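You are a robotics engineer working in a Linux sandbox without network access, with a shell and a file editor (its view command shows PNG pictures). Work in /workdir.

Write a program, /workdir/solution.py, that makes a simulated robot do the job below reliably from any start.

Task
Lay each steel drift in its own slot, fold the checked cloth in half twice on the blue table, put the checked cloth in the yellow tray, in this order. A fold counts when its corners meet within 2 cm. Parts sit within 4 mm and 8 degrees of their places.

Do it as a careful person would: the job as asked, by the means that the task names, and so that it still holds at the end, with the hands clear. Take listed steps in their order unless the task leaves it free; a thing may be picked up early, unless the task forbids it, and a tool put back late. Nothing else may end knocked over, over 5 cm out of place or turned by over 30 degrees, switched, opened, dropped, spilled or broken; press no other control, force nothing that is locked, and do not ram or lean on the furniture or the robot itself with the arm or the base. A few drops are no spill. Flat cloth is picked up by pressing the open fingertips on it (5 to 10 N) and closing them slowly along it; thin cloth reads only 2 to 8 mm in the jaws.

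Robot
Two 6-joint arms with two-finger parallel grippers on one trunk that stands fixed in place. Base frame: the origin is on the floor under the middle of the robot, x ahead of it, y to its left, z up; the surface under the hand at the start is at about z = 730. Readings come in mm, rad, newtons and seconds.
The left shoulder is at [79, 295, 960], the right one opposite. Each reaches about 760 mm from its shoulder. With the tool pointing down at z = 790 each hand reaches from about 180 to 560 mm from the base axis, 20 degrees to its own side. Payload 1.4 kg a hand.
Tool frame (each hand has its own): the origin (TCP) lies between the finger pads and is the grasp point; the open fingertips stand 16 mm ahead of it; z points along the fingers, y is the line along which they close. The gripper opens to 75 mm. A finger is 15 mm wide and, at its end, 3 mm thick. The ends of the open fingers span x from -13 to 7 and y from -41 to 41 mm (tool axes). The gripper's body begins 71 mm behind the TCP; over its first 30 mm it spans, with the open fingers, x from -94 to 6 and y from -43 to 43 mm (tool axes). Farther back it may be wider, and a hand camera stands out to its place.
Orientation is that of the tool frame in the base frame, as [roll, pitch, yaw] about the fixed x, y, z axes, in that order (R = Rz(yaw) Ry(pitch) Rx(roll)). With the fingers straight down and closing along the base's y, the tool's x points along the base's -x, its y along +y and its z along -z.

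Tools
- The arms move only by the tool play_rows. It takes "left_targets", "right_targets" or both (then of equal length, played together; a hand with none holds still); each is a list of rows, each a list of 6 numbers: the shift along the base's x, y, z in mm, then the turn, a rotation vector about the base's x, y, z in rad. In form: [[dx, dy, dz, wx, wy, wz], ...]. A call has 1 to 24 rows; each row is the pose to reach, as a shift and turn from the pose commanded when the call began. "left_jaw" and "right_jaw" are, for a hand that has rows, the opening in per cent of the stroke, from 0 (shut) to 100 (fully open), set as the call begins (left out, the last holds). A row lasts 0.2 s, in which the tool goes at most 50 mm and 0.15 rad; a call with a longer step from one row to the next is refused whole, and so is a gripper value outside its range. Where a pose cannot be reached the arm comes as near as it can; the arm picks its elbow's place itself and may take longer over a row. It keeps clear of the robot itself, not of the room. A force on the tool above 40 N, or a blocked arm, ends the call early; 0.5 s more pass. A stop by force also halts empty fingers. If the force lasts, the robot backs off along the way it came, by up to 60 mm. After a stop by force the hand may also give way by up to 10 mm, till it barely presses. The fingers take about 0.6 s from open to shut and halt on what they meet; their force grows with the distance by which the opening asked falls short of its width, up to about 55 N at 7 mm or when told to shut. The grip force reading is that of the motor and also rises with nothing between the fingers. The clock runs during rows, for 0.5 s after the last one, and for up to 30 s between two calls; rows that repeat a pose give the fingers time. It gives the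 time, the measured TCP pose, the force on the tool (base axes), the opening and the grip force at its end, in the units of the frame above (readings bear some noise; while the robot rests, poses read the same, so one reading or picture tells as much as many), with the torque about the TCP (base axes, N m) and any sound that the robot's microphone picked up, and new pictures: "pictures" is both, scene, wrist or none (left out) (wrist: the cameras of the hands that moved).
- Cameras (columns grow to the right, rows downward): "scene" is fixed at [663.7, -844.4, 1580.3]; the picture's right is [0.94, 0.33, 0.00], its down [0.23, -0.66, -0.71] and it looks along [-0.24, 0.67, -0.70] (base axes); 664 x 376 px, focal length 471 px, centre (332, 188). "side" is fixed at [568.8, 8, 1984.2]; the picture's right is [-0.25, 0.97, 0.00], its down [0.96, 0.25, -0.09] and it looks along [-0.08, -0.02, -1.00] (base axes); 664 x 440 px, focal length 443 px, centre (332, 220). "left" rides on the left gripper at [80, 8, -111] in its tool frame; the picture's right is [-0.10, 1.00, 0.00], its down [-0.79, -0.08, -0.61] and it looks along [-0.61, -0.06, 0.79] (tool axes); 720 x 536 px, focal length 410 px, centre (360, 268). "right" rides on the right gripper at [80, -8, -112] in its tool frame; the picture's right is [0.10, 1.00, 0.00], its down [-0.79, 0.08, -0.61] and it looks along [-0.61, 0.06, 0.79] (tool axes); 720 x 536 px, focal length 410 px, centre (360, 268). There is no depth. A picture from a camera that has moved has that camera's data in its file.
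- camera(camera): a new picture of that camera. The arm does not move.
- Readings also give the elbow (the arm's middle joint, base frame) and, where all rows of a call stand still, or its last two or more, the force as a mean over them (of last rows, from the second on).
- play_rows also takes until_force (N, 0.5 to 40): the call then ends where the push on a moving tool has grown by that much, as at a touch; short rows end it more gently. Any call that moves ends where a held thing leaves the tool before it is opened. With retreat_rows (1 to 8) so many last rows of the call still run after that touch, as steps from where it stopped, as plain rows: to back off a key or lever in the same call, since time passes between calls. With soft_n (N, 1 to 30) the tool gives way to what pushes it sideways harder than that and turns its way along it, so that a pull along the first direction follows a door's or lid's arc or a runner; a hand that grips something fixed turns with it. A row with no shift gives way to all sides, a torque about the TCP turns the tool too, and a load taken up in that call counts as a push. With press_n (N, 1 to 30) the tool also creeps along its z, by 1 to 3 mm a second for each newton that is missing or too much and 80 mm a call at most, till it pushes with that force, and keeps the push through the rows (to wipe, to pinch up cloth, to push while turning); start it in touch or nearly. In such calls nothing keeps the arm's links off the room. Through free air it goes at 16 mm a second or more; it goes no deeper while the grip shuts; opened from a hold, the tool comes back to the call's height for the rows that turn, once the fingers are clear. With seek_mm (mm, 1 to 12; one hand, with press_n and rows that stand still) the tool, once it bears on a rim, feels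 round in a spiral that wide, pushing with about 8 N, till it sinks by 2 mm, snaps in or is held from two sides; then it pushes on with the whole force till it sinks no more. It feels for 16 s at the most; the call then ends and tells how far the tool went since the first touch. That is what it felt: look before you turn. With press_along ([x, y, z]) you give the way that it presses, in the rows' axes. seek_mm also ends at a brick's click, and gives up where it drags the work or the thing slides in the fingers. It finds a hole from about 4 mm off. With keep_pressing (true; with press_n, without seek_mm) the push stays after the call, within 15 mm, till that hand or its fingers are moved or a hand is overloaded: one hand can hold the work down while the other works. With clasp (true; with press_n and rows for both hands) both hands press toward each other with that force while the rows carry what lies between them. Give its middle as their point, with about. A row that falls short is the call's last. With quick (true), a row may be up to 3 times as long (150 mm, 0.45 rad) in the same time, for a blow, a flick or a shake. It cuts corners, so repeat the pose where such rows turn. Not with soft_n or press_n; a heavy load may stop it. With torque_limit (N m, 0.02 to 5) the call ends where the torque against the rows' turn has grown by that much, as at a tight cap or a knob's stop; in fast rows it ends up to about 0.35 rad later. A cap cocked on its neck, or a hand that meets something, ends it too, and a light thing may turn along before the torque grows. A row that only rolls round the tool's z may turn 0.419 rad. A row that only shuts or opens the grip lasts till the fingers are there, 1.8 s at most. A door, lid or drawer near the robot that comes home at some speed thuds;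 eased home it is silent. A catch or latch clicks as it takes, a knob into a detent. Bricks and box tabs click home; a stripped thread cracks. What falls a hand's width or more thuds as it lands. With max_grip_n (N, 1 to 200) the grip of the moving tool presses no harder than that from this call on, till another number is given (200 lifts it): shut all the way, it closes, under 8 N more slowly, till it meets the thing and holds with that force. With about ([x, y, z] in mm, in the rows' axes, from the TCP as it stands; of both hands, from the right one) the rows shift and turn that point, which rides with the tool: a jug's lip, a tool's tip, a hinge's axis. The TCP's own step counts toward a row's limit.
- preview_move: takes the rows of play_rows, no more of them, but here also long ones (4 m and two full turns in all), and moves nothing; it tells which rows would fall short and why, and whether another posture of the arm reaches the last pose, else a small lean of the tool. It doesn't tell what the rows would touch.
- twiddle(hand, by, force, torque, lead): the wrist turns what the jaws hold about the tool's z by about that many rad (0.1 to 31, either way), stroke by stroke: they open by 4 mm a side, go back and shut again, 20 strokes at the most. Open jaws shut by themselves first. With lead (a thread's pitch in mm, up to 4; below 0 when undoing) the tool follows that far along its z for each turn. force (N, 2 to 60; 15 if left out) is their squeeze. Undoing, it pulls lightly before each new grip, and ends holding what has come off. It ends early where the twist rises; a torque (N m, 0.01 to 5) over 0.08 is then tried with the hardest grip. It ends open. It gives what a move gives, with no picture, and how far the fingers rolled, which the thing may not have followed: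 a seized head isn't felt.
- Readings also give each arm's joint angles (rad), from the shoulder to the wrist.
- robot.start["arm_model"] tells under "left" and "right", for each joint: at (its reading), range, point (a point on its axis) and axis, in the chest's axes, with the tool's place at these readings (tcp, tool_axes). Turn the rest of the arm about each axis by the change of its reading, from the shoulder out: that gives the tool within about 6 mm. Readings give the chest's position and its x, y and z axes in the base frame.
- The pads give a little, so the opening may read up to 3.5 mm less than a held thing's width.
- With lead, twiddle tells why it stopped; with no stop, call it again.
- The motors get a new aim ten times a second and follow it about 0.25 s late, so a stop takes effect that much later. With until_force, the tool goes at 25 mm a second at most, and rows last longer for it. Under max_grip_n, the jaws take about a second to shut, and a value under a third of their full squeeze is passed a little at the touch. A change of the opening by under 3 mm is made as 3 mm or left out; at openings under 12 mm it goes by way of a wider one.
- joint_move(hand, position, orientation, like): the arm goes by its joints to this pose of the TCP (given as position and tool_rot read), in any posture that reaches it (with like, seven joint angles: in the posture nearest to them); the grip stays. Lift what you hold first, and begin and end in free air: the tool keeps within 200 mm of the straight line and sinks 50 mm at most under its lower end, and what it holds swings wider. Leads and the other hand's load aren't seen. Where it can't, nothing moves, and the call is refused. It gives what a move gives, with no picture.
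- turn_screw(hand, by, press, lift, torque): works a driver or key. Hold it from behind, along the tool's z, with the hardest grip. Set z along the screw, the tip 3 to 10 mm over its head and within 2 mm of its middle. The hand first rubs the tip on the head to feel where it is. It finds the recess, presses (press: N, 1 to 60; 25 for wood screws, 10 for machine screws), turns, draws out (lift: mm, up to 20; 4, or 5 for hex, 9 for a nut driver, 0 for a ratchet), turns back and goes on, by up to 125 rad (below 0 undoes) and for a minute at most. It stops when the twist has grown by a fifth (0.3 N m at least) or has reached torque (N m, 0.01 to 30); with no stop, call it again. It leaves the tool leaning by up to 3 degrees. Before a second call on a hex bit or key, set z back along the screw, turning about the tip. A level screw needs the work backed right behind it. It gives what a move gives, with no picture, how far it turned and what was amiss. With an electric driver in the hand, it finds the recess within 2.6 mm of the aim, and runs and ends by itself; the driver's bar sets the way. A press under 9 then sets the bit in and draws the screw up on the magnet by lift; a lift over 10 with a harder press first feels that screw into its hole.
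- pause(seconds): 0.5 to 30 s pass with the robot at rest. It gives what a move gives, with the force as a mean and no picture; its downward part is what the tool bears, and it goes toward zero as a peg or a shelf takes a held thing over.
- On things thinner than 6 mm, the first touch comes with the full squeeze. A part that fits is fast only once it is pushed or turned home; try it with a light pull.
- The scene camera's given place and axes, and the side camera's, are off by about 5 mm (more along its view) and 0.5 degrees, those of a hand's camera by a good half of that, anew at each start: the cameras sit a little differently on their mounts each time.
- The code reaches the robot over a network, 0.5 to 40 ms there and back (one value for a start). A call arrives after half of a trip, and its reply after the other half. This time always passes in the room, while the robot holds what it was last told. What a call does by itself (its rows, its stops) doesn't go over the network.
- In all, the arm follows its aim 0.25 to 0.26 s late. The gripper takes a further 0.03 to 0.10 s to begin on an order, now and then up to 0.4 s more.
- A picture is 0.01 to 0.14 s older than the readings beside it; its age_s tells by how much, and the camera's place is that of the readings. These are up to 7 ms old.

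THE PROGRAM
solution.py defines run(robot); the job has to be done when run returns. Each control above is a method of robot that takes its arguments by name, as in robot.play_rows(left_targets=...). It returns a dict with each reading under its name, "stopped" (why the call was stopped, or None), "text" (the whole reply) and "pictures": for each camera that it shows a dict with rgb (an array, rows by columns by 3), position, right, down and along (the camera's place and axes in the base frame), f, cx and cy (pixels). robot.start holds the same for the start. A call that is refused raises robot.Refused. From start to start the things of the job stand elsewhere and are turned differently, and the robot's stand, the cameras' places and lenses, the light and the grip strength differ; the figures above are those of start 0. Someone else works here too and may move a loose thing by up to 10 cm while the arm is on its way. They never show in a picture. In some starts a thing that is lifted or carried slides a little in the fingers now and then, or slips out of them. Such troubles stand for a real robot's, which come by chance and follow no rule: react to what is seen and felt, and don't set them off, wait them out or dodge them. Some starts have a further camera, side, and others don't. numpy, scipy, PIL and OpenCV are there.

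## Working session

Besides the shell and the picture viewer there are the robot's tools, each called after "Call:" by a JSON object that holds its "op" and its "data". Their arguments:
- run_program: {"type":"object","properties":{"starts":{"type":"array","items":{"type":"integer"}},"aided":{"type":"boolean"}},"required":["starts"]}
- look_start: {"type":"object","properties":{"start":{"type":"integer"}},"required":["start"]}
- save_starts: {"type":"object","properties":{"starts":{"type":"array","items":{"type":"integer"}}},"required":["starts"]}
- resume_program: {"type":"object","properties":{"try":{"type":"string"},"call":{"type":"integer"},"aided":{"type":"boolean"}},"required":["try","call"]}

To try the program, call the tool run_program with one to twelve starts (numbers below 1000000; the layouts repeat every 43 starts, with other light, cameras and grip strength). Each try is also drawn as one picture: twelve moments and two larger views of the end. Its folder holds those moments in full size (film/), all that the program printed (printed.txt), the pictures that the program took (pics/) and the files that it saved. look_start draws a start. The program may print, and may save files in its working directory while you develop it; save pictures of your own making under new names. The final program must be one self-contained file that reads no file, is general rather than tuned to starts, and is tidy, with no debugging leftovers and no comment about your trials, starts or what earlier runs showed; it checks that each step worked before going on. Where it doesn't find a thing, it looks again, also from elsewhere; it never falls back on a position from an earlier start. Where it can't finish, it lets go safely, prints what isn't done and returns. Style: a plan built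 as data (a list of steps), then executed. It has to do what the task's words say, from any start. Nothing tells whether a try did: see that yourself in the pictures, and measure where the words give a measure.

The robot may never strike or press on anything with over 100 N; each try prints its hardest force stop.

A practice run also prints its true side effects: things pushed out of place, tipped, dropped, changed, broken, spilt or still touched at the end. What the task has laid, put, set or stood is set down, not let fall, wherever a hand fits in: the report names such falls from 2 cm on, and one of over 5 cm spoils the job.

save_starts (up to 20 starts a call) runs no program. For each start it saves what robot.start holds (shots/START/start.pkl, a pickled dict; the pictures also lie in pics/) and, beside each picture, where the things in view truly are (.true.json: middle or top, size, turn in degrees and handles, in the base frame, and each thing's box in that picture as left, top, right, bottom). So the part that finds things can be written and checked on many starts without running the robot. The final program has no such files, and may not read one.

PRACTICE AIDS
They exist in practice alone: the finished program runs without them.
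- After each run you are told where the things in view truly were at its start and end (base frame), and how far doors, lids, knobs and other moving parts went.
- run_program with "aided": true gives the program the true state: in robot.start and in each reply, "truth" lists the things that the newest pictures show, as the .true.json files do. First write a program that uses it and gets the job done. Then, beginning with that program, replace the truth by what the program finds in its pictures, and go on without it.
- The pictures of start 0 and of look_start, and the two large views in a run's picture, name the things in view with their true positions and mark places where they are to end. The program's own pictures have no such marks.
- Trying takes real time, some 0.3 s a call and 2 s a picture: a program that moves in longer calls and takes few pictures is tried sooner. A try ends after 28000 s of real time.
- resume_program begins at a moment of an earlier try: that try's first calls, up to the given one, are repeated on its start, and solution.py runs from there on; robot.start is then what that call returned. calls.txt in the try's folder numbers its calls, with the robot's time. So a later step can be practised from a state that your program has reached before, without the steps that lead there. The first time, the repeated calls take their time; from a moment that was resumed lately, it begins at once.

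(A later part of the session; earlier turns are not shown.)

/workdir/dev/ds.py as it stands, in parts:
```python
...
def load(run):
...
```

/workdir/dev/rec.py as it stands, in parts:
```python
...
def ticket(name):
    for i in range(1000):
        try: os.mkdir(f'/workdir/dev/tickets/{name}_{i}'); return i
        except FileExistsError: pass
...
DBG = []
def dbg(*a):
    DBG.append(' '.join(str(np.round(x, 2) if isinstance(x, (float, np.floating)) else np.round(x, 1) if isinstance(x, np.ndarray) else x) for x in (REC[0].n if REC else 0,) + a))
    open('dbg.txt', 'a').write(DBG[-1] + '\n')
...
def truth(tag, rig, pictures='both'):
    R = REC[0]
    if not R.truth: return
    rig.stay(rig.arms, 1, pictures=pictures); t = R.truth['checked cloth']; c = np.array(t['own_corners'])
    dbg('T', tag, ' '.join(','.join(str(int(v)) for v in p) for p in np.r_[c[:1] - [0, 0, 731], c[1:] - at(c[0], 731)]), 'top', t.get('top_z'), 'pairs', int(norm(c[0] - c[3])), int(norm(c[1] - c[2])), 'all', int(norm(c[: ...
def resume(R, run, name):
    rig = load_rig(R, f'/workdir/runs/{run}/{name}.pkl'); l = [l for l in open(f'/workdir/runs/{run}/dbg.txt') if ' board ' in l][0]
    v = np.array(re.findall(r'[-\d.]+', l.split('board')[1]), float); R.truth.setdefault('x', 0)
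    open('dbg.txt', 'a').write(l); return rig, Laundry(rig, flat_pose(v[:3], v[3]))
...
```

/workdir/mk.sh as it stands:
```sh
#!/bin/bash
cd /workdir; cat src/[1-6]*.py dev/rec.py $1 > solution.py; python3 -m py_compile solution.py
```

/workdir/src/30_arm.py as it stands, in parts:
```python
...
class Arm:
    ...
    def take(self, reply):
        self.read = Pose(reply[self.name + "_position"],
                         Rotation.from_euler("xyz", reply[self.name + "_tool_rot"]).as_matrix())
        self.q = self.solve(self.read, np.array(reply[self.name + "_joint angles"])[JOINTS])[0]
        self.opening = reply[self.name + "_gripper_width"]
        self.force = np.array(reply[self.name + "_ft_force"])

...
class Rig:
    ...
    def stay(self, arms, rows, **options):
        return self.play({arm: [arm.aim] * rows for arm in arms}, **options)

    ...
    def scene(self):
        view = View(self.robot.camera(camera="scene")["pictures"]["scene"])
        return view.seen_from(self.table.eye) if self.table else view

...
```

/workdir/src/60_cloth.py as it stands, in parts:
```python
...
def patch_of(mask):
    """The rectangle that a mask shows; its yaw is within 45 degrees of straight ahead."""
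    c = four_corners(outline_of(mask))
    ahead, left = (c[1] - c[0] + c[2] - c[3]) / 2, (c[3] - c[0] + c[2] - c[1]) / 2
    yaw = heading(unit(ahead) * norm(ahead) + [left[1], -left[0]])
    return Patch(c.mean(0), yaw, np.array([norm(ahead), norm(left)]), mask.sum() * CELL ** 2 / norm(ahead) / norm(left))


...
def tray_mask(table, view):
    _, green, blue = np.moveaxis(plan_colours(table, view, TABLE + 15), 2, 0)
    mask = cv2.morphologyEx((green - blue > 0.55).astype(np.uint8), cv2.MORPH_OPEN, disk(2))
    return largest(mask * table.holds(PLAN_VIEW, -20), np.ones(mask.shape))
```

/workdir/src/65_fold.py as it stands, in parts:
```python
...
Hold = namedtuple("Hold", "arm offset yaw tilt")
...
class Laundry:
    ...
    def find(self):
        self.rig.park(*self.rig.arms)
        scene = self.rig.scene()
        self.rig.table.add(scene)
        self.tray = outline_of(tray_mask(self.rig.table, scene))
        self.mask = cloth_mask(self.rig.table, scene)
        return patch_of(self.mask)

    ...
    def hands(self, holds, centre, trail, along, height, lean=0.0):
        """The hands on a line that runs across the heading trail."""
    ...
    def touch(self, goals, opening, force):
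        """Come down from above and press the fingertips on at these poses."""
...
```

```bash
cd /workdir; cat src/60_cloth.py src/65_fold.py dev/rec.py dev/e17.py dev/e19.py
```

```text
# ---------------------------------------------------------------- the cloth

def plan_colours(table, view, z=TABLE + 1):
    """The picture as a plan view, in log colours measured from those of the bare table."""
    points = PLAN_VIEW + np.float32([0, 0, z - TABLE])
    colours, shown = sample(view.log, view.project(points)), view.shows(points)
    bare = shown & (table.weight > 0)
    return (colours - np.median(colours[bare if bare.any() else shown], 0)) * shown[..., None]


def largest(mask, worth):
    count, labels = cv2.connectedComponents(mask.astype(np.uint8))
    sums = np.bincount(labels.ravel(), (worth * mask).ravel(), count)
    return (labels == sums.argmax()) & (sums.max() > 0)


def cloth_mask(table, view):
    red, green, blue = np.moveaxis(plan_colours(table, view), 2, 0)
    mask = ((2 * red - 2 * green + blue > 0.36) & table.holds(PLAN_VIEW, -5)).astype(np.uint8)
    mask = cv2.morphologyEx(cv2.morphologyEx(mask, cv2.MORPH_CLOSE, disk(2)), cv2.MORPH_OPEN, disk(3))
    return largest(mask, red - green > 0.45)


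def outline_of(mask):
    contours = cv2.findContours(mask.astype(np.uint8), cv2.RETR_EXTERNAL, cv2.CHAIN_APPROX_NONE)[0]
    return point_of(max(contours, key=len)[:, 0])


def four_corners(outline):
    """Corners of a four-sided outline: near right, far right, far left, near left."""
    box = cv2.boxPoints(cv2.minAreaRect(outline.astype(np.float32))).astype(float)
    turn = np.arctan2(*(box - box.mean(0)).T[::-1])
    box = box[np.argsort(turn)]
    lines = []
    for a, b in zip(box, np.roll(box, -1, 0)):
        along = unit(b - a)
        out = np.array([along[1], -along[0]])
        t, depth = (outline - a) @ along / norm(b - a), (a - outline) @ out
        vx, vy, x, y = cv2.fitLine(outline[(abs(t - 0.5) < 0.4) & (depth < 35)].astype(np.float32),
                                   cv2.DIST_HUBER, 0, 0.01, 0.01).ravel()
        lines.append([-vy, vx, vx * y - vy * x])
    lines = np.array(lines)
    return np.array([np.linalg.solve(lines[[i - 1, i], :2], lines[[i - 1, i], 2]) for i in range(4)])


Patch = namedtuple("Patch", "centre yaw size filling")


def patch_of(mask):
    """The rectangle that a mask shows; its yaw is within 45 degrees of straight ahead."""
    c = four_corners(outline_of(mask))
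    ahead, left = (c[1] - c[0] + c[2] - c[3]) / 2, (c[3] - c[0] + c[2] - c[1]) / 2
    yaw = heading(unit(ahead) * norm(ahead) + [left[1], -left[0]])
    return Patch(c.mean(0), yaw, np.array([norm(ahead), norm(left)]), mask.sum() * CELL ** 2 / norm(ahead) / norm(left))


def plan_points(patch, points):
    return flat_pose(at(patch.centre, 0), patch.yaw)(np.c_[points, np.zeros(len(points))])[:, :2]


def gap_to(patch, points):
    """How far the nearest of these points lies outside the rectangle."""
    local = (np.asarray(points)[:, :2] - patch.centre) @ rot(UP * patch.yaw)[:2, :2]
    return (abs(local) - patch.size / 2).max(1).min()


def tray_mask(table, view):
    _, green, blue = np.moveaxis(plan_colours(table, view, TABLE + 15), 2, 0)
    mask = cv2.morphologyEx((green - blue > 0.55).astype(np.uint8), cv2.MORPH_OPEN, disk(2))
    return largest(mask * table.holds(PLAN_VIEW, -20), np.ones(mask.shape))


# ---------------------------------------------------------------- folding

Hold = namedtuple("Hold", "arm offset yaw tilt")
LIFT = [(0, 0, 70, 0.1), (0.3, 0, 165, 0.35), (1, 100, 165, 0.45)]
LAY_DOWN = [(0, 120, 0.45), (-55, 50, 0.5), (-78, 14, 0.6)]
X = dict(W1=38, pull=12, short=38, half=132, W2=75, F2=7, G2=60, bias=20, lean=0.7, inner=38, W=50, land=0)


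def leaning(p, yaw, tilt, trail, lean):
    """A hand with its fingertips at p, swung toward the heading trail by lean."""
    R = rot(at(toward(trail - np.pi / 2), 0) * lean) @ hand_pose(p, yaw, tilt).R
    return Pose(p - R @ TIP, R)


class Laundry:
    """The cloth and the tray. A fold is made by pinching up the fold line with both hands,
    so that the halves hang together, and drawing them out onto the table."""

    def __init__(self, rig, board):
        self.rig, self.board = rig, board
        self.tray = None

    def find(self):
        self.rig.park(*self.rig.arms)
        scene = self.rig.scene()
        self.rig.table.add(scene)
        self.tray = outline_of(tray_mask(self.rig.table, scene))
        self.mask = cloth_mask(self.rig.table, scene)
        return patch_of(self.mask)

    def hand(self, arm, p, yaw, tilt, trail, lean):
        """The pose in reach that comes nearest to this yaw, tilt and lean, or None."""
        changes = itertools.product((0, 0.12, -0.12), (0, 0.1, 0.2, 0.3), (0, 0.15, -0.15, -0.3) if lean else (0,))
        for change in sorted(changes, key=lambda change: norm(np.multiply(change, [2, 1, 1]))):
            pose = leaning(p, yaw + change[0], tilt + change[1], trail, lean + change[2])
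            if self.rig.reaches(arm, pose, bend=0.4):
                return pose
        return None

    def hands(self, holds, centre, trail, along, height, lean=0.0):
        """The hands on a line that runs across the heading trail."""
        poses = {}
        for arm, offset, yaw, tilt in holds:
            p = centre + along * toward(trail) + offset * toward(trail + np.pi / 2)
            poses[arm] = self.hand(arm, at(p, TABLE + 1 + height), trail + yaw, tilt, trail, lean)
            if poses[arm] is None:
                raise Trouble(f"the cloth is out of the {arm.name} arm's reach")
        return poses

    def go(self, stops, **options):
        return self.rig.move({arm: [stop[arm] for stop in stops] for arm in stops[0]}, **options)

    def touch(self, goals, opening, force):
        """Come down from above and press the fingertips on at these poses."""
        def raised(height, away=0.0):
            middle = np.mean([pose.p for pose in goals.values()], 0)
            return {arm: pose.shifted(UP * height + away * unit(pose.p - middle)) for arm, pose in goals.items()}

        for arm, pose in raised(70, 25).items():
            self.rig.travel(arm, pose, jaw=opening)
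            before = arm.pose
            view = self.rig.look(arm)
            step = before.step_to(arm.pose)
            dbg('L', arm.name, view.fix and view.fix.agreement, before.R.T @ before.step_to(arm.pose * Pose(TIP, np.eye(3)))[:3] - TIP, before.R.T @ step[3:] * 57.3)
        self.go([raised(30), raised(12)], pace=20, hold=1)
        self.rig.settle(raised(12), 1.5, 2)
        self.rig.press(goals, -UP * (force - 2), rows=5)

    def draw_near(self, cloth, distance):
        """Slide the open cloth toward the robot by its near edge."""
        spots = dict(zip(self.rig.arms, plan_points(cloth, np.array([[-1, 0.72], [-1, -0.72]]) * cloth.size / 2 + [22, 0])))
        stops = [{arm: tips_at(at(spot - [distance * t, 0], TABLE + 1), cloth.yaw, 0.3 - 0.2 * t)
                  for arm, spot in spots.items()} for t in np.linspace(0, 1, 4)]
        self.touch(stops[0], 50, 6)
        self.go(stops[1:], pace=10, force=-4 * UP)
        self.go([{arm: pose.shifted(UP * height) for arm, pose in stops[-1].items()} for height in (15, 80)], pace=15)

    def fold(self, holds, centre, trail, place, laid, opening, force, thick, grip=60):
        rig, arms = self.rig, [hold.arm for hold in holds]
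        pinch = self.hands(holds, centre, trail, 0, 0)
        loose, holds = holds, [hold._replace(offset=hold.offset + X['pull'] * hold.arm.side * (len(holds) > 1)) for hold in holds]
        up = [self.hands(holds, centre + (place - centre) * t, trail + (laid - trail) * t, *row) for t, *row in LIFT]
        down = [self.hands(holds, place, laid, along, height + thick, lean) for along, height, lean in LAY_DOWN]
        off = [self.hands(loose, place, laid, *row) for row in ((-105, 30 + thick, 0.6), (-105, 110, 0.2))]
        self.touch(pinch, opening, force)
        rig.stay(arms, 8, jaw=0, max_grip_n=grip)
        truth('pinched', rig)
        self.go(up[:1], pace=12)
        self.go(up[1:], pace=15, hold=3)
        truth('hanging', rig)
        self.go(down, pace=145, quick=True)
        if thick: truth('landed', rig)
        self.go([self.hands(loose, place, laid, *LAY_DOWN[-1])])
        rig.stay(arms, 4, jaw=20 + 3 * thick)
        self.go(off, pace=15)

    def first_fold(self):
        cloth = self.find()
        dbg('cloth', cloth.centre, cloth.yaw, cloth.size, cloth.filling)
        if cloth.centre[0] > 492:
            self.draw_near(cloth, cloth.centre[0] - max(self.rig.table.near_corner[0] + 172, 455) + 5)
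            cloth = self.find()
            dbg('cloth', cloth.centre, cloth.yaw, cloth.size, cloth.filling)
        place = np.array([max(455, self.rig.table.near_corner[0] + 150), self.board.p[1] - 114 - 158 - 25])
        holds = [Hold(arm, X['half'] * arm.side, -arm.side * np.pi / 2, 0.3) for arm in self.rig.arms]
        self.fold(holds, cloth.centre, cloth.yaw, place, 0.3, X['W1'], 7, 0)

    def second_fold(self):
        strip = self.find()
        dbg('cloth', strip.centre, strip.yaw, strip.size, strip.filling)
        holds = [Hold(self.rig.right, -X['bias'], -np.pi / 2, 0.1)]
        self.fold(holds, strip.centre, strip.yaw + np.pi / 2, strip.centre + [0, 10], np.pi / 2, X['W2'], X['F2'], 4, X['G2'])

    def carry_fold(self):
        rig = self.rig
        strip = self.find()
        dbg('cloth', strip.centre, strip.yaw, strip.size, strip.filling)
        trail, end = strip.yaw + np.pi / 2, strip.size[1] / 2
        holds = [Hold(rig.right, -X['bias'], -np.pi / 2, 0.35)]
        self.touch(self.hands(holds, strip.centre, trail, end - X['inner'] + X['W'] / 2, 0), X['W'], X['F2'])
        rig.stay([rig.right], 8, jaw=0, max_grip_n=X['G2'])
        truth('pinched', rig)
        c = np.array(REC[0].truth['checked cloth']['own_corners'])[:, :2]
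        tip = rig.right.pose(TIP)[:2]
        low = c[np.argsort(c @ toward(trail))[:2]].mean(0)
        side = low - toward(strip.yaw) * (79 - X['bias'])
        trail = heading(tip - side)
        strip = strip._replace(centre=side + 157 * toward(trail) - X['bias'] * toward(trail - np.pi / 2))
        goal = X['short'] - 157
        way = [(112, 25, 0.1), (85, 75, 0.15), (35, 110, 0.2), (-35, 108, X['lean'] / 2), (-90, 68, X['lean']), (goal + 6, 28, X['lean']), (goal, 12, X['lean'])]
        def hand(s, *row):
            return self.hands([Hold(rig.right, -X['bias'], -np.pi / 2, 0.22 + 0.13 * s / 140)], strip.centre, trail, s, *row)

        self.go([hand(*row) for row in way[:4]], pace=15)
        truth('hanging', rig)
        self.go([hand(*row) for row in way[4:]], pace=15)
        truth('landed', rig)
        rig.stay([rig.right], 4, jaw=30)
        self.go([hand(*row) for row in ((goal - 55, 14, X['lean']), (goal - 60, 60, X['lean']), (goal - 40, 120, 0.2))], pace=15)


import pickle, time
np.set_printoptions(suppress=True, precision=2, linewidth=200)
class Rec:
    def __init__(s, robot):
        s.r = robot; s.start = robot.start; s.Refused = robot.Refused; s.log = [('start', {}, robot.start)]; s.truth = {}; s.note(robot.start)
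    def note(s, o):
        for t in o.get('truth') or []: s.truth[t['name']] = t
        s.last = o
    def __getattr__(s, name):
        def f(**k):
            o = getattr(s.r, name)(**k); s.log.append((name, k, o)); s.note(o)
            if o.get('stopped'): print('  STOP', len(s.log) - 1, o['stopped'])
            if 'out of reach' in o['text']: print('  REACH', len(s.log) - 1)
            return o
        return f
    def save(s): pickle.dump(s.log, open('log.pkl', 'wb'))
    @property
    def n(s): return len(s.log) - 1
DEG = np.array([1, 1, 1, 57.3, 57.3, 57.3])
import os
def dump_rig(rig, name='rig.pkl'):
    def enc(o):
        if isinstance(o, Pose): return ('Pose', o.p, o.R)
        if isinstance(o, (list, tuple)): return [enc(x) for x in o]
        return o
    pickle.dump([{k: enc(v) for k, v in vars(o).items()} for o in rig.arms + [rig.table]], open(name, 'wb'))
def load_rig(R, path):
    def dec(o):
        if isinstance(o, tuple): return Pose(*o[1:])
        if isinstance(o, list): return [dec(x) for x in o]
        return o
    objs = [object.__new__(c) for c in (Arm, Arm, Table)]
    for o, d in zip(objs, pickle.load(open(path, 'rb'))): vars(o).update({k: dec(v) for k, v in d.items()})
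    rig = object.__new__(Rig); rig.robot = R; rig.left, rig.right = rig.arms = objs[:2]; rig.table = objs[2]; rig.pictures = {}
    return rig
def ticket(name):
    for i in range(1000):
        try: os.mkdir(f'/workdir/dev/tickets/{name}_{i}'); return i
        except FileExistsError: pass
def run(robot):
    R = Rec(robot)
    try: go(R)
    finally: R.save()
DBG = []
def dbg(*a):
    DBG.append(' '.join(str(np.round(x, 2) if isinstance(x, (float, np.floating)) else np.round(x, 1) if isinstance(x, np.ndarray) else x) for x in (REC[0].n if REC else 0,) + a))
    open('dbg.txt', 'a').write(DBG[-1] + '\n')
REC = []
def run(robot):
    R = Rec(robot); REC.append(R)
    try: go(R)
    finally: R.save()

def truth(tag, rig, pictures='both'):
    R = REC[0]
    if not R.truth: return
    rig.stay(rig.arms, 1, pictures=pictures); t = R.truth['checked cloth']; c = np.array(t['own_corners'])
    dbg('T', tag, ' '.join(','.join(str(int(v)) for v in p) for p in np.r_[c[:1] - [0, 0, 731], c[1:] - at(c[0], 731)]), 'top', t.get('top_z'), 'pairs', int(norm(c[0] - c[3])), int(norm(c[1] - c[2])), 'all', int(norm(c[:, None] - c).max()), 'jaws', *[a.opening for a in rig.arms])
def resume(R, run, name):
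    rig = load_rig(R, f'/workdir/runs/{run}/{name}.pkl'); l = [l for l in open(f'/workdir/runs/{run}/dbg.txt') if ' board ' in l][0]
    v = np.array(re.findall(r'[-\d.]+', l.split('board')[1]), float); R.truth.setdefault('x', 0)
    open('dbg.txt', 'a').write(l); return rig, Laundry(rig, flat_pose(v[:3], v[3]))
def corners(rig, N, t):
    rig.stay(rig.arms, 1, pictures='scene'); c = np.array(REC[0].truth['checked cloth']['own_corners']) - at(N, 731)
    return (c @ rot(UP * t)).round().astype(int)
def catch_up(rig, run, first, last):
    log = pickle.load(open(f'/workdir/runs/{run}/log.pkl', 'rb'))
    for n, k, o in log[first + 1:last + 1]:
        if n != 'play_rows': continue
        for a in rig.arms:
            a.take(o)
            if a.name + '_targets' in k: a.aim = a.read if o['stopped'] or 'out of reach' in o['text'] else a.aim.moved(np.array(k[a.name + '_targets'][-1]))

def which(R, pattern):
    import glob
    for d in sorted(glob.glob(f'/workdir/runs/{pattern}')):
        log = pickle.load(open(d + '/log.pkl', 'rb'))
        if any(abs(o.get('time_s', -9) - R.start['time_s']) < .3 and norm(np.subtract(o.get('right_position', 0), R.start['right_position'])) < .6 for _, _, o in log): return d.split('/')[-1]
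def go(R):
    k = ticket('h'); X.update([dict(), dict(G2=15), dict(F2=10, slow=1), dict(F2=5, G2=15, slow=1), dict(F2=10, G2=20), dict(G2=7), dict(W2=65, G2=25, slow=1), dict(F2=14)][k]); dbg('V', k, X)
    rig = Rig(R); calibrate(rig); dump_rig(rig); B = Workbench(rig); B.find_board(); dbg('board', B.board.p, B.board.yaw)
    for insist in (False, True):
        for d in DRIFTS[::-1]: B.lay(d, insist)
    rig.park(*rig.arms); dump_rig(rig, 'rig2.pkl'); dbg('done')
    C = Laundry(rig, B.board); C.first_fold(); C.find(); truth('fold1', rig); dump_rig(rig, 'rig3.pkl')
    C.second_fold(); p = C.find(); dbg('cloth', p.centre, p.yaw, p.size, p.filling); truth('fold2', rig); dump_rig(rig, 'rig4.pkl')
def go(R):
    V = ('C', {}); X.update(V[1]);
    run = which(R, '025_start*'); rig, C = resume(R, run, 'rig2')
    C.first_fold(); p = C.find(); truth('fold1', rig); dump_rig(rig, 'rig3.pkl')
    (C.second_fold if V[0] == 'M' else C.carry_fold)(); p = C.find(); truth('fold2', rig); print(*[l for l in DBG if ' T ' in l or ' L ' in l], sep='\n')
```

```bash
cd /workdir; cat src/20_table.py src/40_survey.py src/55_drifts.py; cat dev/mm.py; ls runs | tail -20
```

```text
# ---------------------------------------------------------------- the table top as a reference

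CELL = 2.0
PLAN_VIEW = np.dstack(np.meshgrid(np.arange(120, 980, CELL), np.arange(-700, 700, CELL), TABLE,
                                  indexing="ij")).astype(np.float32)
TABLE_SIZE = np.array([580.0, 1000.0])


def cell_of(points):
    """Column and row in the plan view."""
    return ((np.asarray(points)[..., :2] - PLAN_VIEW[0, 0, :2]) / CELL)[..., ::-1]


def point_of(cells):
    return np.asarray(cells, float)[..., ::-1] * CELL + PLAN_VIEW[0, 0, :2]


def warmth(log):
    """Red against blue: shows the table's stains and ignores shadows."""
    return log[..., 0] - log[..., 2]


def smooth_part(view, scale):
    """Pixels away from sharp edges, and so from the things on the table."""
    light = blur(view.log.mean(2), scale)
    slope = np.hypot(cv2.Sobel(light, cv2.CV_32F, 1, 0), cv2.Sobel(light, cv2.CV_32F, 0, 1)) / 8
    sharp = cv2.morphologyEx((slope > 0.035).astype(np.uint8), cv2.MORPH_CLOSE, disk(round(5 * scale)))
    return ((cv2.dilate(sharp, disk(round(2 * scale))) | view.hidden) == 0).astype(np.float32)


def shift_of_stains(slope, ray):
    """How the tint seen along each ray answers to a shift and turn of the camera."""
    slope = np.c_[slope, -(slope * ray[:, :2]).sum(1) / ray[:, 2]]
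    return np.c_[slope, np.cross(ray, slope)]


Fix = namedtuple("Fix", "pose covariance agreement scene_tilt")


class Table:
    """The table top as the scene camera shows it. Hand cameras are located against its stains."""

    def __init__(self, scene):
        self.eye = scene.pose
        tint = sample(warmth(scene.log), scene.project(PLAN_VIEW))
        xs, ys = PLAN_VIEW[:, 0, 0], PLAN_VIEW[0, :, 1]
        far = self.wall(xs, np.median(tint[:, abs(ys) < 300], 1), 740)
        self.far_corner = np.array([far, self.wall(ys, np.median(tint[abs(xs - far + 80) < 60], 0), 380)])
        self.near_corner = self.far_corner - TABLE_SIZE
        self.top = self.holds(PLAN_VIEW, 12)
        self.tint = np.median(tint[self.top & (PLAN_VIEW[..., 1] > -250)])
        self.sum, self.weight = np.zeros_like(tint), np.zeros_like(tint)
        self.add(scene)

    @staticmethod
    def wall(places, tint, beyond):
        rise = gaussian_filter1d(tint, 2, order=1)
        return places[np.argmax(rise * (places > beyond))]

    def holds(self, points, margin=0.0):
        xy = np.asarray(points)[..., :2]
        return ((xy > self.near_corner + margin) & (xy < self.far_corner - margin)).all(-1)

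    def add(self, scene):
        """Take in the bare table that this picture shows."""
        uv = scene.project(PLAN_VIEW)
        tint, light = sample(warmth(scene.log), uv), sample(scene.log.mean(2), uv)
        other = (blur(tint, 1.5) > self.tint + 0.3) | (light < np.median(light[self.top]) - 0.6)
        other = cv2.morphologyEx(other.astype(np.uint8), cv2.MORPH_OPEN, disk(2))
        other = cv2.dilate(cv2.morphologyEx(other, cv2.MORPH_CLOSE, disk(8)), disk(4))
        bare = self.top & (other == 0) & (sample(smooth_part(scene, 0.6), uv) > 0.9)
        _, labels, stats, _ = cv2.connectedComponentsWithStats(bare.astype(np.uint8))
        bare &= stats[labels, cv2.CC_STAT_AREA] > 400
        self.sum += tint * bare
        self.weight += bare

    def locate(self, view, sigma):
        """The camera pose at which the picture agrees with the table, or None."""
        tint, usable = blur(warmth(view.log), 1.2), smooth_part(view, 1.4)
        seen = np.argwhere(sample(usable, view.project(PLAN_VIEW[::8, ::8])) * self.weight[::8, ::8]) * 8
        if len(seen) < 30:
            return None
        low, high = np.maximum(seen.min(0) - 24, 0), seen.max(0) + 24
        box = np.s_[low[0]:high[0], low[1]:high[1]]
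        points, known = PLAN_VIEW[box], self.weight[box] > 0
        stains = self.sum[box] / np.maximum(self.weight[box], 1)
        prior = np.diag(1 / np.asarray(sigma, float) ** 2)
        x = np.zeros(6)
        for scale in [8] * 5 * int(sigma[0] > 8) + [4, 4, 4, 2, 2, 1, 1, 1]:
            pose = view.pose.moved(x)
            uv = view.seen_from(pose).project(points)
            ray = points - pose.p.astype(np.float32)
            both = (known & (sample(usable, uv) > 0.9) & (-ray[..., 2] > 0.35 * norm(ray))).astype(np.float32)

            def shrink(image):
                return cv2.resize(image, None, fx=1 / scale, fy=1 / scale, interpolation=cv2.INTER_AREA)

            weight = shrink(both)
            use = weight > 0.5
            if use.sum() < 25:
                return None
            a, b = (shrink(image * both) / (weight + 1e-6) for image in (sample(tint, uv), stains))
            fine_a, fine_b = masked_blur(a, weight, 1.2), masked_blur(b, weight, 1.2)
            a, b = fine_a - masked_blur(a, weight, 6), fine_b - masked_blur(b, weight, 6)
            gain = np.median(abs(b[use])) / (np.median(abs(a[use])) + 1e-9)
            error = a * gain - b
            local = masked_blur(error ** 2, weight, 2.5)[use]
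            noise = np.median(local) + 1e-9
            fit = 1 / (1 + (local / noise / 2) ** 2)
            slope = np.stack(np.gradient((fine_a * gain + fine_b) / 2, CELL * scale), -1)[use]
            ray = shrink(ray)[use]
            jac = shift_of_stains(slope, ray)
            trust = fit / noise / 25
            information = jac.T @ (jac * trust[:, None]) + prior
            x = x + np.linalg.solve(information, jac.T @ (error[use] * trust) - prior @ x)
        a, b = a[use], b[use]
        agreement = (fit * a * b).sum() / np.sqrt((fit * a * a).sum() * (fit * b * b).sum() + 1e-18)
        covariance = np.linalg.inv(information)
        tilt = -shift_of_stains(slope, ray + pose.p - self.eye.p)[:, 3:5]
        tilt = np.c_[tilt, error[use]]
        tilt -= jac @ np.linalg.solve(information - 0.99 * prior, jac.T @ (tilt * trust[:, None]))
        return Fix(view.pose.moved(x), covariance, agreement, tilt[:, :2].T @ (tilt * trust[:, None]))


# ---------------------------------------------------------------- getting to know the arms

def calibrate(rig):
    """Map the table, then let both hands look at it from several sides to learn their true poses."""
    rig.park(*rig.arms)
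    scene = rig.scene()
    table = rig.table = Table(scene)
    near, middle = table.near_corner[0], table.far_corner[1] - TABLE_SIZE[1] / 2
    looks = {rig.left: [(500, 250, 900, 0.0, 0.2), (near + 90, middle + 230, 880, 0.0, 0.0),
                        (near + 170, middle + 400, 880, -0.9, 0.0), (near + 190, middle + 130, 880, 0.9, 0.0),
                        (560, 200, 820, -0.3, 0.4)],
             rig.right: [(500, -250, 900, 0.0, 0.2), (400, 0, 880, 0.9, 0.0), (380, -230, 860, 1.8, 0.0),
                         (560, -130, 820, 0.3, 0.4)]}
    taken = []
    for arm, places in looks.items():
        for *p, yaw, tilt in places:
            pose = hand_pose(p, yaw, tilt)
            if arm.joints_for(pose) is not None:
                rig.move({arm: [pose]}, jaw=STROKE)
                taken.append((arm, arm.q, rig.look(arm)))
        rig.park(arm)
    for _ in range(3):
        tilt = sum((view.fix.scene_tilt for _, _, view in taken if view.fix), np.eye(2, 3) / 0.01 ** 2)
        scene.pose = scene.pose.moved(np.r_[0, 0, 0, 2 * np.linalg.solve(tilt[:, :2], tilt[:, 2]), 0])
        rig.table = Table(scene)
        for arm in rig.arms:
            arm.fixes = []
        for arm, q, view in sorted(taken, key=lambda look: look[2].fix is None):
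            if not view.fix and arm.fixes:
                view.pose = arm.forward(q)[0].moved(arm.error(q)) * arm.mount
            rig.place(arm, q, view)
    for arm in rig.arms:
        if len(arm.fixes) < 2:
            raise Trouble(f"the {arm.name} hand's camera cannot find the table")
    return [view for arm, _, view in taken if arm is rig.left]


# ---------------------------------------------------------------- handling the drifts

NEAR_FOCUS, MID_FOCUS, FAR_FOCUS = np.array([[-24.0, 0, 94], [-40, 0, 150], [-45, 0, 220]])
CARRY = TABLE + 42


def dip_of(drift):
    """The slope at which a drift goes into its slot."""
    return 0.01 + 15 / drift.length


def spine(drift, pose, count=7):
    return pose(np.linspace(-0.5, 0.5, count)[:, None] * [drift.length, 0, 0])


def aligned(hand, held, centre, axis):
    """The hand pose nearest to this one that puts the held drift's middle at centre, along the line axis."""
    now = (hand * held).R[:, 0]
    turn = np.cross(now, axis * np.sign(now @ axis))
    R = rot(unit(turn) * np.arcsin(norm(turn))) @ hand.R
    return Pose(centre - R @ held.p, R)


class Workbench:
    """The board and the drifts, worked by the left hand."""

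    def __init__(self, rig):
        self.rig, self.arm = rig, rig.left
        self.loose, self.laid = {}, []
        self.board = self.cloth = None

    def find_board(self):
        for focus in (MID_FOCUS, FAR_FOCUS, NEAR_FOCUS):
            self.rig.park(*self.rig.arms)
            scene = self.rig.scene()
            self.cloth = cv2.dilate(cloth_mask(self.rig.table, scene).astype(np.uint8), disk(5)) > 0
            board = spot_board(self.rig.table, scene)[1]
            view = self.rig.look_at(self.arm, board.p, focus)
            if view:
                camera, _, contrast = fit_board(view, board, [6, 6, 0.5, 0.001, 0.001, 0.03])
                if contrast > 0.55:
                    board = view.pose * camera.inv() * board
                    self.board = flat_pose(at(board.p, SLOT_FLOOR), board.yaw)
                    return
        raise Trouble("the board with the slots is not to be seen")

    def slot(self, drift):
        return self.board * flat_pose([0, drift.slot, HEX_FLAT], 0)

    def without_laid(self, view):
        view = copy.copy(view)
        view.hidden = view.hidden.copy()
        for drift in self.laid:
            cover(view, drift, self.slot(drift), view.hidden)
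        return view

    def without_board(self, view, solids):
        view = self.without_laid(view)
        for solid in view.project(self.board(solids)):
            fill(view.hidden, solid)
        view.hidden = cv2.dilate(view.hidden, disk(1))
        return view

    def steel(self, view, seen):
        """Whether this is grey steel, rather than an empty slot that feigns a drift's outline."""
        board = self.board([[x, y, 0] for x in (-60, -10, 0, 10, 60) for y in range(-108, 109, 4)])
        body = seen.pose([[x, 0, 3] for x in np.linspace(5, seen.drift.length - 30, 25) - seen.drift.length / 2])
        wood, metal = (sample(warmth(view.log), view.project(points))[view.shows(points)] for points in (board, body))
        return len(wood) < 30 or len(metal) < 5 or np.percentile(wood, 70) - np.median(metal) > 0.22

    def recognise(self, view, bar, length):
        seen = identify(self.without_laid(view), bar, length, [drift for drift in DRIFTS if drift not in self.laid])
        return seen if seen and (bar.p[2] < SLOT_FLOOR or self.steel(view, seen)) else None

    def slot_in(self, view, drift, pose, spread):
        """The slot of a drift that is at this pose, where the picture shows it; None if it does not."""
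        hidden = cv2.dilate(cover(view, drift, pose, self.without_laid(view).hidden), disk(2))
        camera, _, contrast = fit_board(view, self.board, np.repeat([2.5, 0.008], 3) * spread, hidden)
        return view.pose * camera.inv() * self.slot(drift) if contrast > 0.55 else None

    def survey(self, effort):
        """Look over the left part of the table for loose drifts; with more effort from elsewhere and farther round."""
        rig, table = self.rig, self.rig.table
        corner = np.array([table.near_corner[0], table.far_corner[1]])
        spots = [corner + spot for spot in ((200, -170), (60, -160), (60, -320), (200, -330))]
        spots += [self.board.p[:2] + [0, y] for y in (-70, 70)] * (effort > 0)
        spots += [corner + (x, -480) for x in (220, 80)] * (effort > 1)
        yaws = np.roll([0.0, -0.6, 0.6], -effort)
        views = [rig.look_at(self.arm, at(spot, TABLE), MID_FOCUS if effort % 2 else FAR_FOCUS, yaws) for spot in spots]
        views = [self.without_laid(view) for view in views if view]
        top = table.holds(PLAN_VIEW, -25) & (PLAN_VIEW[..., :2] < table.far_corner - 18).all(2)
        on_board = (abs(self.board.inv()(PLAN_VIEW)[..., :2]) < BOARD_SIZE / 2 + 25).all(2)
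        box = [[[x, y, z] for x in (-87, 87) for y in (-117, 117) for z in (-16, 1)]]
        self.loose = {}
        for allowed, z, solids in ((top & ~self.cloth, TABLE, box), (on_board, SLOT_FLOOR + 4, BRACKET_BLOCKS),
                                   (self.cloth & (effort > 0), TABLE + 1, box)):
            for bar, length in spot_bars([self.without_board(view, solids) for view in views], allowed, z + HEX_FLAT):
                if len(self.loose) + len(self.laid) == len(DRIFTS) and all(
                        seen.evidence > seen.drift.length for seen in self.loose.values()):
                    return
                around = bar([[x, y, 0] for x in np.linspace(-length / 2 - 12, length / 2 + 12, 5) for y in (-9, 9)])
                view = max(views, key=lambda view: view.shows(around).sum() - norm(view.pose.p - bar.p) / 100)
                self.note(self.recognise(view, bar, length))

    def note(self, seen):
        if seen and seen.evidence > getattr(self.loose.get(seen.drift), "evidence", 0):
            self.loose[seen.drift] = seen

    def find(self, drift):
        """The drift as a close look shows it just now."""
        for effort in range(-1, 4):
            if effort >= 0:
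                self.survey(effort)
                dbg('survey', effort, [(d.name, round(s.evidence / d.length, 1)) for d, s in self.loose.items()])
            if drift in self.loose:
                pose = self.loose.pop(drift).pose
                yaws = sorted(wrap(pose.yaw + np.array([0, np.pi])), key=abs)
                view = self.rig.look_at(self.arm, pose.p, NEAR_FOCUS,
                                        [yaw + turn for turn in (0, -0.4, 0.4, 1.2, -1.2) for yaw in yaws])
                seen = view and self.recognise(view, flat_pose(pose.p, pose.yaw), drift.length)
                dbg('hover', drift.name, seen and (seen.drift.name, round(seen.contrast, 2), round(seen.evidence / seen.drift.length, 1)))
                if seen and seen.drift is drift:
                    return seen
                self.note(seen)
        raise Trouble(f"the {drift.name} drift is not to be found")

    def slot_tilts(self, drift):
        """Tilts at which the hand may take this drift so as to reach its slot."""
        slot = self.slot(drift)
        return [tilt - dip_of(drift) for tilt in np.arange(0.35, 0.82, 0.05) if self.rig.reaches(
            self.arm, tips_at(slot.p + [6, 0, 20], wrap(slot.yaw, np.pi), tilt), bend=0.75)][:4]

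    def grasp(self, pose, tilts, skews=(0.0,)):
        """A hand pose that takes a drift lying at this pose, by choice with its butt toward the camera."""
        point = pose([-5, 0, 0])
        for skew in skews:
            for yaw in pose.yaw + skew + np.array([0, np.pi]):
                for tilt in tilts:
                    hand = tips_at(at(point, max(point[2] - HEX_FLAT, TABLE) + 6 * abs(np.sin(tilt))), yaw, tilt)
                    if self.rig.reaches(self.arm, hand, hand.shifted(UP * 45)):
                        return hand
        return None

    def room(self, hand):
        """The gap that the lowered fingers leave to the board and to the other drifts."""
        tips = hand([[x, y, TIP[2]] for x in (-12, 0, 12) for y in (-26, -20, 20, 26)])
        gaps = [norm((spine(drift, seen.pose, 25)[:, None] - tips)[..., :2]).min() - HEX_CORNER
                for drift, seen in self.loose.items()]
        if tips[:, 2].min() < SLOT_FLOOR - 3:
            gaps.append((abs(self.board.inv()(tips)[:, :2]) - BOARD_SIZE / 2).max(1).min())
        return min(gaps + [2.5])

    def holds(self):
        return 9 < self.arm.opening < 24

    def pick(self, seen, hand):
        """Take the drift and lift it. Returns its pose in the hand, or None."""
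        rig, arm, across = self.rig, self.arm, hand.R[:, 1]
        aside = max(np.arange(-15, 16), key=lambda aside: self.room(hand.shifted(across * aside)) - 0.2 * abs(aside))
        hand = hand.shifted(across * aside)
        dbg('aside', aside)
        rig.travel(arm, hand.shifted(UP * 45), hand.shifted(UP * 22), jaw=40, hold=1)
        rig.settle({arm: hand.shifted(UP * 22)}, 1.5, 2)
        rig.move({arm: [hand.shifted(UP * 5)]}, pace=8)
        rig.press({arm: hand}, -1.5 * UP)
        for side in np.array([1, -1]) * (np.sign(aside) or 1):
            if arm.pose.p[2] > hand.p[2] + 6:
                rig.press({arm: hand}, across * side * 5 - UP * 2)
                rig.press({arm: Pose(at(arm.pose.p, hand.p[2]), hand.R)}, -2.5 * UP)
        if arm.pose.p[2] > hand.p[2] + 6:
            return None
        rig.stay([arm], 5, jaw=0, max_grip_n=200)
        if not self.holds():
            return None
        held = arm.pose.inv() * seen.pose
        held = aligned(held, flat_pose([0, 0, 0], 0), held.p * [1, 0, 1], unit(held.R[:, 0] * [1, 0, 1]))
        arm.load = 0.018 * (seen.drift.length - 26)
        hand = Pose(at(arm.pose.p, hand.p[2]), hand.R)
        rig.move({arm: [hand.shifted(UP * max(CARRY + HEX_FLAT - seen.pose.p[2], 22))]}, pace=15)
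        return held if self.holds() else None

    def let_go(self):
        arm = self.arm
        arm.load = 0.0
        self.rig.play({arm: [arm.read] * 2})
        self.rig.stay([arm], 4, jaw=max(30, arm.opening + 8))
        self.rig.move({arm: [arm.pose.shifted(UP * np.clip(TABLE + 75 - arm.pose.p[2], 10, 50))]}, pace=12)

    def set_down(self, pose):
        """Carry what is held to where the hand has this pose, and stand it on the table."""
        self.rig.travel(self.arm, pose.shifted(UP * (CARRY - TABLE)), pace=25)
        if self.holds():
            self.rig.move({self.arm: [pose.shifted(UP * 5)]}, pace=8)
            self.rig.press({self.arm: pose}, -1.5 * UP)

    def turn_round(self, seen):
        """Move a drift that lies awkwardly to a free place where it can be taken for its slot."""
        drift, table = seen.drift, self.rig.table
        hand = self.grasp(seen.pose, (0.2, 0.1, 0.3, 0.0, 0.4, -0.1, 0.5, 0.6, -0.2, -0.3), (0, 0.2, -0.2, 0.45, -0.45))
        if hand is None:
            raise Trouble(f"the {drift.name} drift is out of reach")
        others = np.vstack([spine(other, s.pose) for other, s in self.loose.items()]
                           + [PLAN_VIEW[self.cloth][::20], self.board(BRACKET_BLOCKS[:, 0])])
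        places = [flat_pose([table.near_corner[0] + x, table.far_corner[1] - y, TABLE + HEX_FLAT], yaw)
                  for x in (90, 130, 170) for y in range(130, 380, 40) for yaw in (0, -0.7, 0.7, -1.4, 1.4)]
        tilts = self.slot_tilts(drift)
        for place in sorted(places, key=lambda place: -min(norm(spine(drift, place)[:, None] - others).min(), 70)):
            turn = place.yaw - heading(-hand.R[:, 0])
            lying = flat_pose(place.p, seen.pose.yaw + turn)
            goal = lying * flat_pose(seen.pose.p, seen.pose.yaw).inv() * hand
            if self.rig.reaches(self.arm, goal, goal.shifted(UP * 45)) and self.grasp(lying, tilts):
                if self.pick(seen, hand):
                    self.set_down(goal)
                    self.loose[drift] = seen._replace(pose=lying)
                return self.let_go()
        raise Trouble(f"there is no room to turn the {drift.name} drift")

    def insert(self, drift, held):
        """Carry the held drift to its slot, dip its near end in and draw it to the slot's end."""
        rig, arm, slot = self.rig, self.arm, self.slot(drift)
        hand = flat_pose([0, 0, 0], wrap(slot.yaw, np.pi) - heading(-arm.pose.R[:, 0])) * arm.pose
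        ahead, dip = np.sign(slot.R[0, 0]), dip_of(drift)

        def goal(along, lift):
            sloped = aligned(hand, held, slot([ahead * along, 0, 0]), slot.R @ [ahead * np.cos(dip), 0, np.sin(dip)])
            tip = (sloped * held)([drift.length / 2, 0, 0])[2] - drift.pin
            lowest = min((sloped * held)(drift_corners(drift))[..., 2].min(), tip)
            return sloped.shifted(UP * (slot.p[2] - HEX_FLAT + lift - lowest))

        above = goal(6, CARRY - SLOT_FLOOR - 3)
        if not rig.reaches(arm, above, goal(5, 0), bend=0.4):
            return False
        rig.travel(arm, above, pace=25, hold=2)
        for spread in (1, 2, 3):
            if not self.holds():
                return False
            view = rig.snap(arm)
            seen = max((fit_drift(view, drift, arm.pose * held * Pose([0, 0, 0], rot([roll, 0, 0])),
                                  [3, 0.5, 1.5, 0.1, 0.04, 0.01], spread) for roll in (0, np.pi / 6)),
                       key=lambda sighting: sighting.evidence)
            found = self.slot_in(view, drift, seen.pose, spread)
            dbg('ins', drift.name, seen.contrast, bool(found), (arm.pose * held).step_to(seen.pose) * DEG)
            slot = found or slot
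            if found and seen.contrast > 0.42:
                held = arm.pose.inv() * seen.pose
                break
        if not rig.reaches(arm, goal(5, 10), goal(5, 0), bend=0.35):
            return False
        rig.move({arm: [goal(5, 10), goal(5, 0)]}, pace=5, hold=1)
        for along, pull, weight in ((4, 0, 2), (-1.4, 4, 1.5), (-1.4, 5, 0.5)):
            if self.holds():
                rig.press({arm: goal(along, 0)}, slot.R @ [-ahead * pull, 0, -weight], rows=3)
        return True

    def seated(self, drift):
        """Whether a look at its slot shows the drift lying flat in it."""
        if drift in self.laid:
            self.laid.remove(drift)
        for yaws in ((0, -0.4, 0.4), (0.5, -0.5, 0)):
            view = self.rig.look_at(self.arm, self.slot(drift).p, NEAR_FOCUS, yaws)
            slot = view and self.slot_in(view, drift, self.slot(drift), 1.5)
            if not slot:
                continue
            fits = [fit_drift(view, drift, slot * flat_pose([0, 0, 0], turn) * pose,
                              [3.5 if pose.p.any() else 1.5, 1, 0.02, 0.002, 0.0002, 0.015], above=slot.p[2] - 1)
                    for pose in resting_poses(drift) for turn in (0, np.pi)]
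            flat, best = (max(some, key=lambda sighting: sighting.contrast) for some in (fits[:2], fits))
            dbg('seated', drift.name, flat.contrast, best.contrast, slot.inv()(flat.pose.p))
            if not self.steel(view, best):
                return False
            if flat.contrast > max(0.55, best.contrast - 0.03) and norm(flat.pose.p - slot.p) < 3.2:
                self.laid.append(drift)
                return True
        if slot and best.contrast > 0.5:
            self.loose[drift] = best
        return False

    def attempt(self, drift, insist):
        """One try at getting a drift into its slot. Unless told to insist, one that lies awkwardly is left."""
        seen = self.find(drift)
        hand = self.grasp(seen.pose, self.slot_tilts(drift))
        if hand is None and not insist:
            self.loose[drift] = seen
            return True
        if hand is None:
            self.turn_round(seen)
            return False
        held = self.pick(seen, hand)
        dbg('picked', bool(held), self.arm.opening)
        inserted = held and self.insert(drift, held)
        if held and not inserted and self.holds():
            self.set_down(hand)
        self.let_go()
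        return bool(inserted) and self.seated(drift)

    def lay(self, drift, insist):
        if drift in self.laid and self.seated(drift):
            return
        trouble = Trouble(f"the {drift.name} drift will not go into its slot")
        for _ in range(8 if insist else 2):
            try:
                if self.attempt(drift, insist):
                    return
            except Trouble as error:
                trouble = error
                dbg('trouble', error)
                self.rig.put_down(self.arm)
        if insist:
            raise trouble
import pickle,sys,cv2,numpy as np,glob
# usage: mm.py ncols run:idx:cam ...   (idx may be negative; zoomed on the cloth)
ims=[]
for a in sys.argv[2:]:
    r,i,c=a.split(':'); d=glob.glob(f'runs/{r}*')[0]; log=pickle.load(open(d+'/log.pkl','rb')); i=int(i); o=log[i][2]; p=o['pictures'][c]; r_=p['rgb'][:,:,::-1]
    if c in('scene','side'):
        T=[t for t in o.get('truth') or [] if t['name']=='checked cloth']
        X=np.array(T[0].get('centre',T[0].get('middle')) if T else [450,-60,730.],float); q=X-p['position']; u=p['f']*(q@p['right'])/(q@p['along'])+p['cx']; v=p['f']*(q@p['down'])/(q@p['along'])+p['cy']
        k=2.9; im=cv2.warpAffine(r_,np.array([[k,0,240-k*u],[0,k,160-k*v]]),(480,320),flags=cv2.INTER_CUBIC)
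    else: im=cv2.resize(r_[:480],(480,320),interpolation=cv2.INTER_AREA)
    cv2.putText(im,f'{d[5:]} {i} {c}',(5,18),0,0.6,(0,255,0),2); ims.append(im)
n=int(sys.argv[1])
while len(ims)%n: ims.append(ims[0]*0)
cv2.imwrite('dev/m1.png',np.vstack([np.hstack(ims[i:i+n]) for i in range(0,len(ims),n)]))
031_start14
032_start14
033_start14
034_start0
035_start1
036_start12
037_start20
038_start37
039_start0
040_start1
041_start14
042_start0
043_start1
044_start14
045_start0
046_start1
047_start14
048_start0
049_start12
050_start37
```

```bash
cd /workdir; cat runs/046_start1/dbg.txt; tail -3 runs/046_start1/calls.txt | cut -c1-200; python3 - <<'E'
import pickle
for r in ('046_start1','050_start37'):
    log=pickle.load(open(f'runs/{r}/log.pkl','rb'))
    print(r,[(i,list(o['pictures'])) for i,(n,k,o) in enumerate(log) if o.get('pictures')])
E
ls -la --time-style=full-iso runs/050_start37 runs/049_start12 | cut -c30-120
```

```text
26 board [590.6 284.2 746. ] -0.01
2 cloth [492.5 -38.1] 0.11 [319.5 312.2] 1.01
12 cloth [456.6 -42.3] 0.12 [318.5 314.1] 1.01
22 T hanging 498,174,22 88,-301,22 93,-300,21 12,5,28 top 905.0 pairs 14 5 all 315 jaws 2.4 2.4
29 T fold1 452,161,0 96,-302,0 99,-302,2 0,1,2 top 736.0 pairs 2 3 all 318 jaws 20.4 20.4
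31 cloth [437.5 -15.2] 0.3 [156.8 315.7] 1.02
38 T pinched 447,159,0 100,-285,0 102,-285,2 -7,6,12 top 757.0 pairs 15 2 all 310 jaws 20.4 6.8
40 T hanging 493,8,97 54,-134,0 56,-134,2 -2,2,108 top 851.0 pairs 11 2 all 182 jaws 20.4 6.5
42 T landed 512,-62,15 36,-63,0 39,-63,2 -2,-3,24 top 778.0 pairs 9 3 all 75 jaws 20.4 6.5
47 T fold2 555,-166,5 6,-7,0 8,-7,2 1,-7,3 top 748.0 pairs 7 2 all 11 jaws 20.4 30.3
191 333.1 s play_rows
192 333.1 s camera
193 334.0 s play_rows
046_start1 [(2, ['scene']), (12, ['scene']), (22, ['scene', 'right', 'left']), (28, ['scene']), (29, ['scene', 'right', 'left']), (31, ['scene']), (38, ['scene', 'right', 'left']), (40, ['scene', 'right', 'left']), (42, ['scene', 'right', 'left']), (46, ['scene']), (47, ['scene', 'right', 'left'])]
050_start37 [(2, ['scene']), (4, ['left']), (6, ['right']), (12, ['scene', 'right', 'left']), (15, ['scene', 'right', 'left']), (21, ['scene']), (22, ['scene', 'right', 'left']), (24, ['scene'])]


 4096 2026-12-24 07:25:48.437356890 +0000 .
 4096 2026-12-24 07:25:58.605356433 +0000 ..
 4351 1970-01-01 00:00:00.000000000 +0000 calls.txt
 1099 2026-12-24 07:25:38.877357319 +0000 dbg.txt
 4096 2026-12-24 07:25:48.417356891 +0000 film
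78729 1970-01-01 00:00:00.000000000 +0000 film.png
03968 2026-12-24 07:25:38.905357318 +0000 log.pkl
 4096 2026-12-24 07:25:38.825098344 +0000 pics
 1040 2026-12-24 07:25:38.877357319 +0000 printed.txt
85077 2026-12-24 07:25:00.649106417 +0000 rig3.pkl
74472 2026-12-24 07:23:36.609274390 +0000 solution.py



 4096 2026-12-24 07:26:57.937353769 +0000 .
 4096 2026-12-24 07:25:58.605356433 +0000 ..
 4248 1970-01-01 00:00:00.000000000 +0000 calls.txt
  502 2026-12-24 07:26:49.341354155 +0000 dbg.txt
 4096 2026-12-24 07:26:57.929353769 +0000 film
59879 1970-01-01 00:00:00.000000000 +0000 film.png
57926 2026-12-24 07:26:49.377354153 +0000 log.pkl
 4096 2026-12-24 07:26:49.140799529 +0000 pics
 1253 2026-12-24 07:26:49.381354153 +0000 printed.txt
78672 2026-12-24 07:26:48.369944701 +0000 rig3.pkl
74472 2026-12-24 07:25:58.613849929 +0000 solution.py
```

```bash
cd /workdir; python3 dev/mm.py 3 046:29:scene 046:38:right 046:40:right 046:42:right 046:47:scene 046:47:right
```

```text
(no output)
```

View /workdir/dev/m1.png

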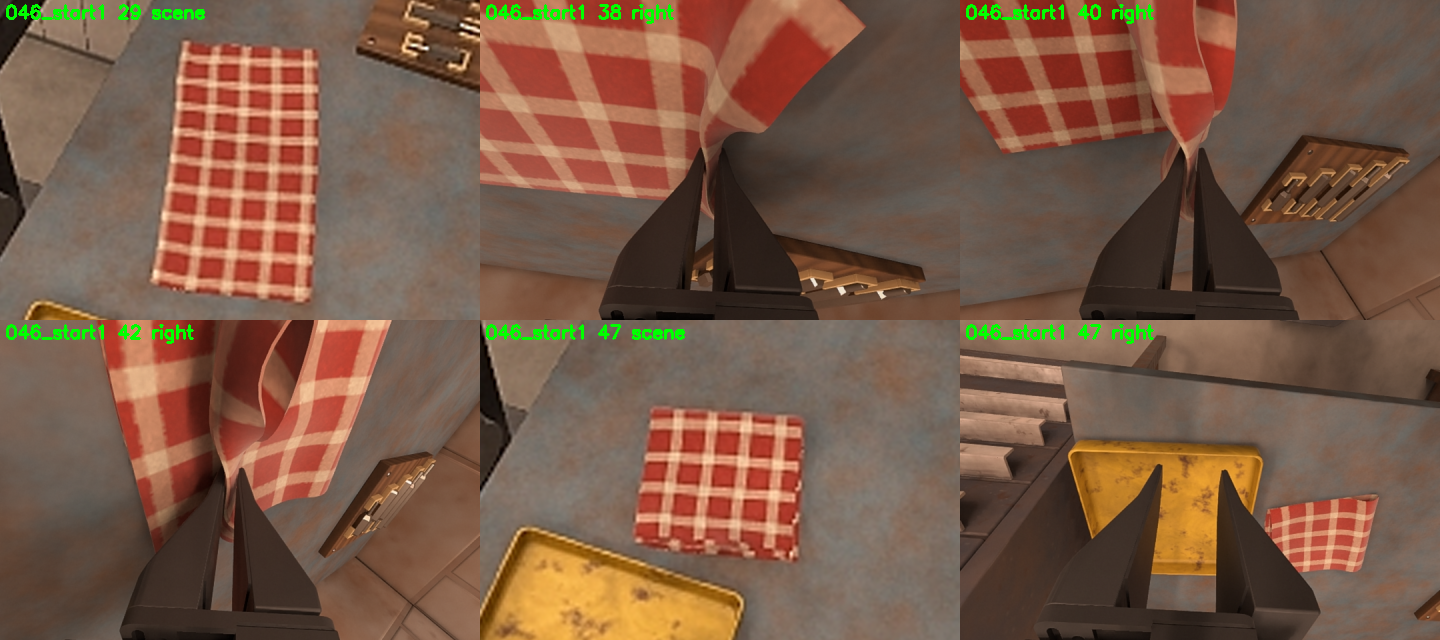

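```bash
cd /workdir; cat > dev/e20.py <<'E'
def go(R):
    k = ticket('l'); V = [dict(), dict(inner=48, W=62), dict(bias=0, F=10), dict(inner=30, W=44, bias=35)][k % 4]
    P = dict(inner=38, W=50, bias=20, F=7); P.update(V); dbg('V', P)
    rig, C = resume(R, '046_start1', 'rig3')
    for a in rig.arms: a.take(R.start); a.aim = a.read
    p = C.find(); tray = patch_of(tray_mask(rig.table, rig.scene())); dbg('p', p.centre, p.yaw, p.size, 'tray', tray.centre, tray.yaw, tray.size)
    trail = p.yaw + np.pi / 2; arm = rig.right
    holds = [Hold(arm, -P['bias'], -np.pi / 2, 0.25)]
    s0 = -p.size[1] / 2 + P['inner']
    C.touch(C.hands(holds, p.centre, trail, s0 - P['W'] / 2, 0), P['W'], P['F'])
    rig.stay([arm], 8, jaw=0, max_grip_n=60); truth('pinched', rig)
    t2 = tray.yaw + np.pi / 2
    C.go([C.hands(holds, p.centre, trail, s0 - P['W'] / 2 + d, h) for d, h in ((0, 25), (-5, 65))], pace=12); truth('lifted', rig)
    C.go([C.hands(holds, tray.centre, t2, s, h) for s, h in ((60, 70), (10, 60), (s0 + 8, 22), (s0, 8))], pace=15); truth('landed', rig)
    rig.stay([arm], 6, jaw=60); truth('open', rig)
    C.go([C.hands(holds, tray.centre, t2, s0, h) for h in (30, 120)], pace=15); truth('end', rig)
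    print(*[l for l in DBG if ' L ' not in l], sep='\n')
E
./mk.sh dev/e20.py
```

```text
(no output)
```

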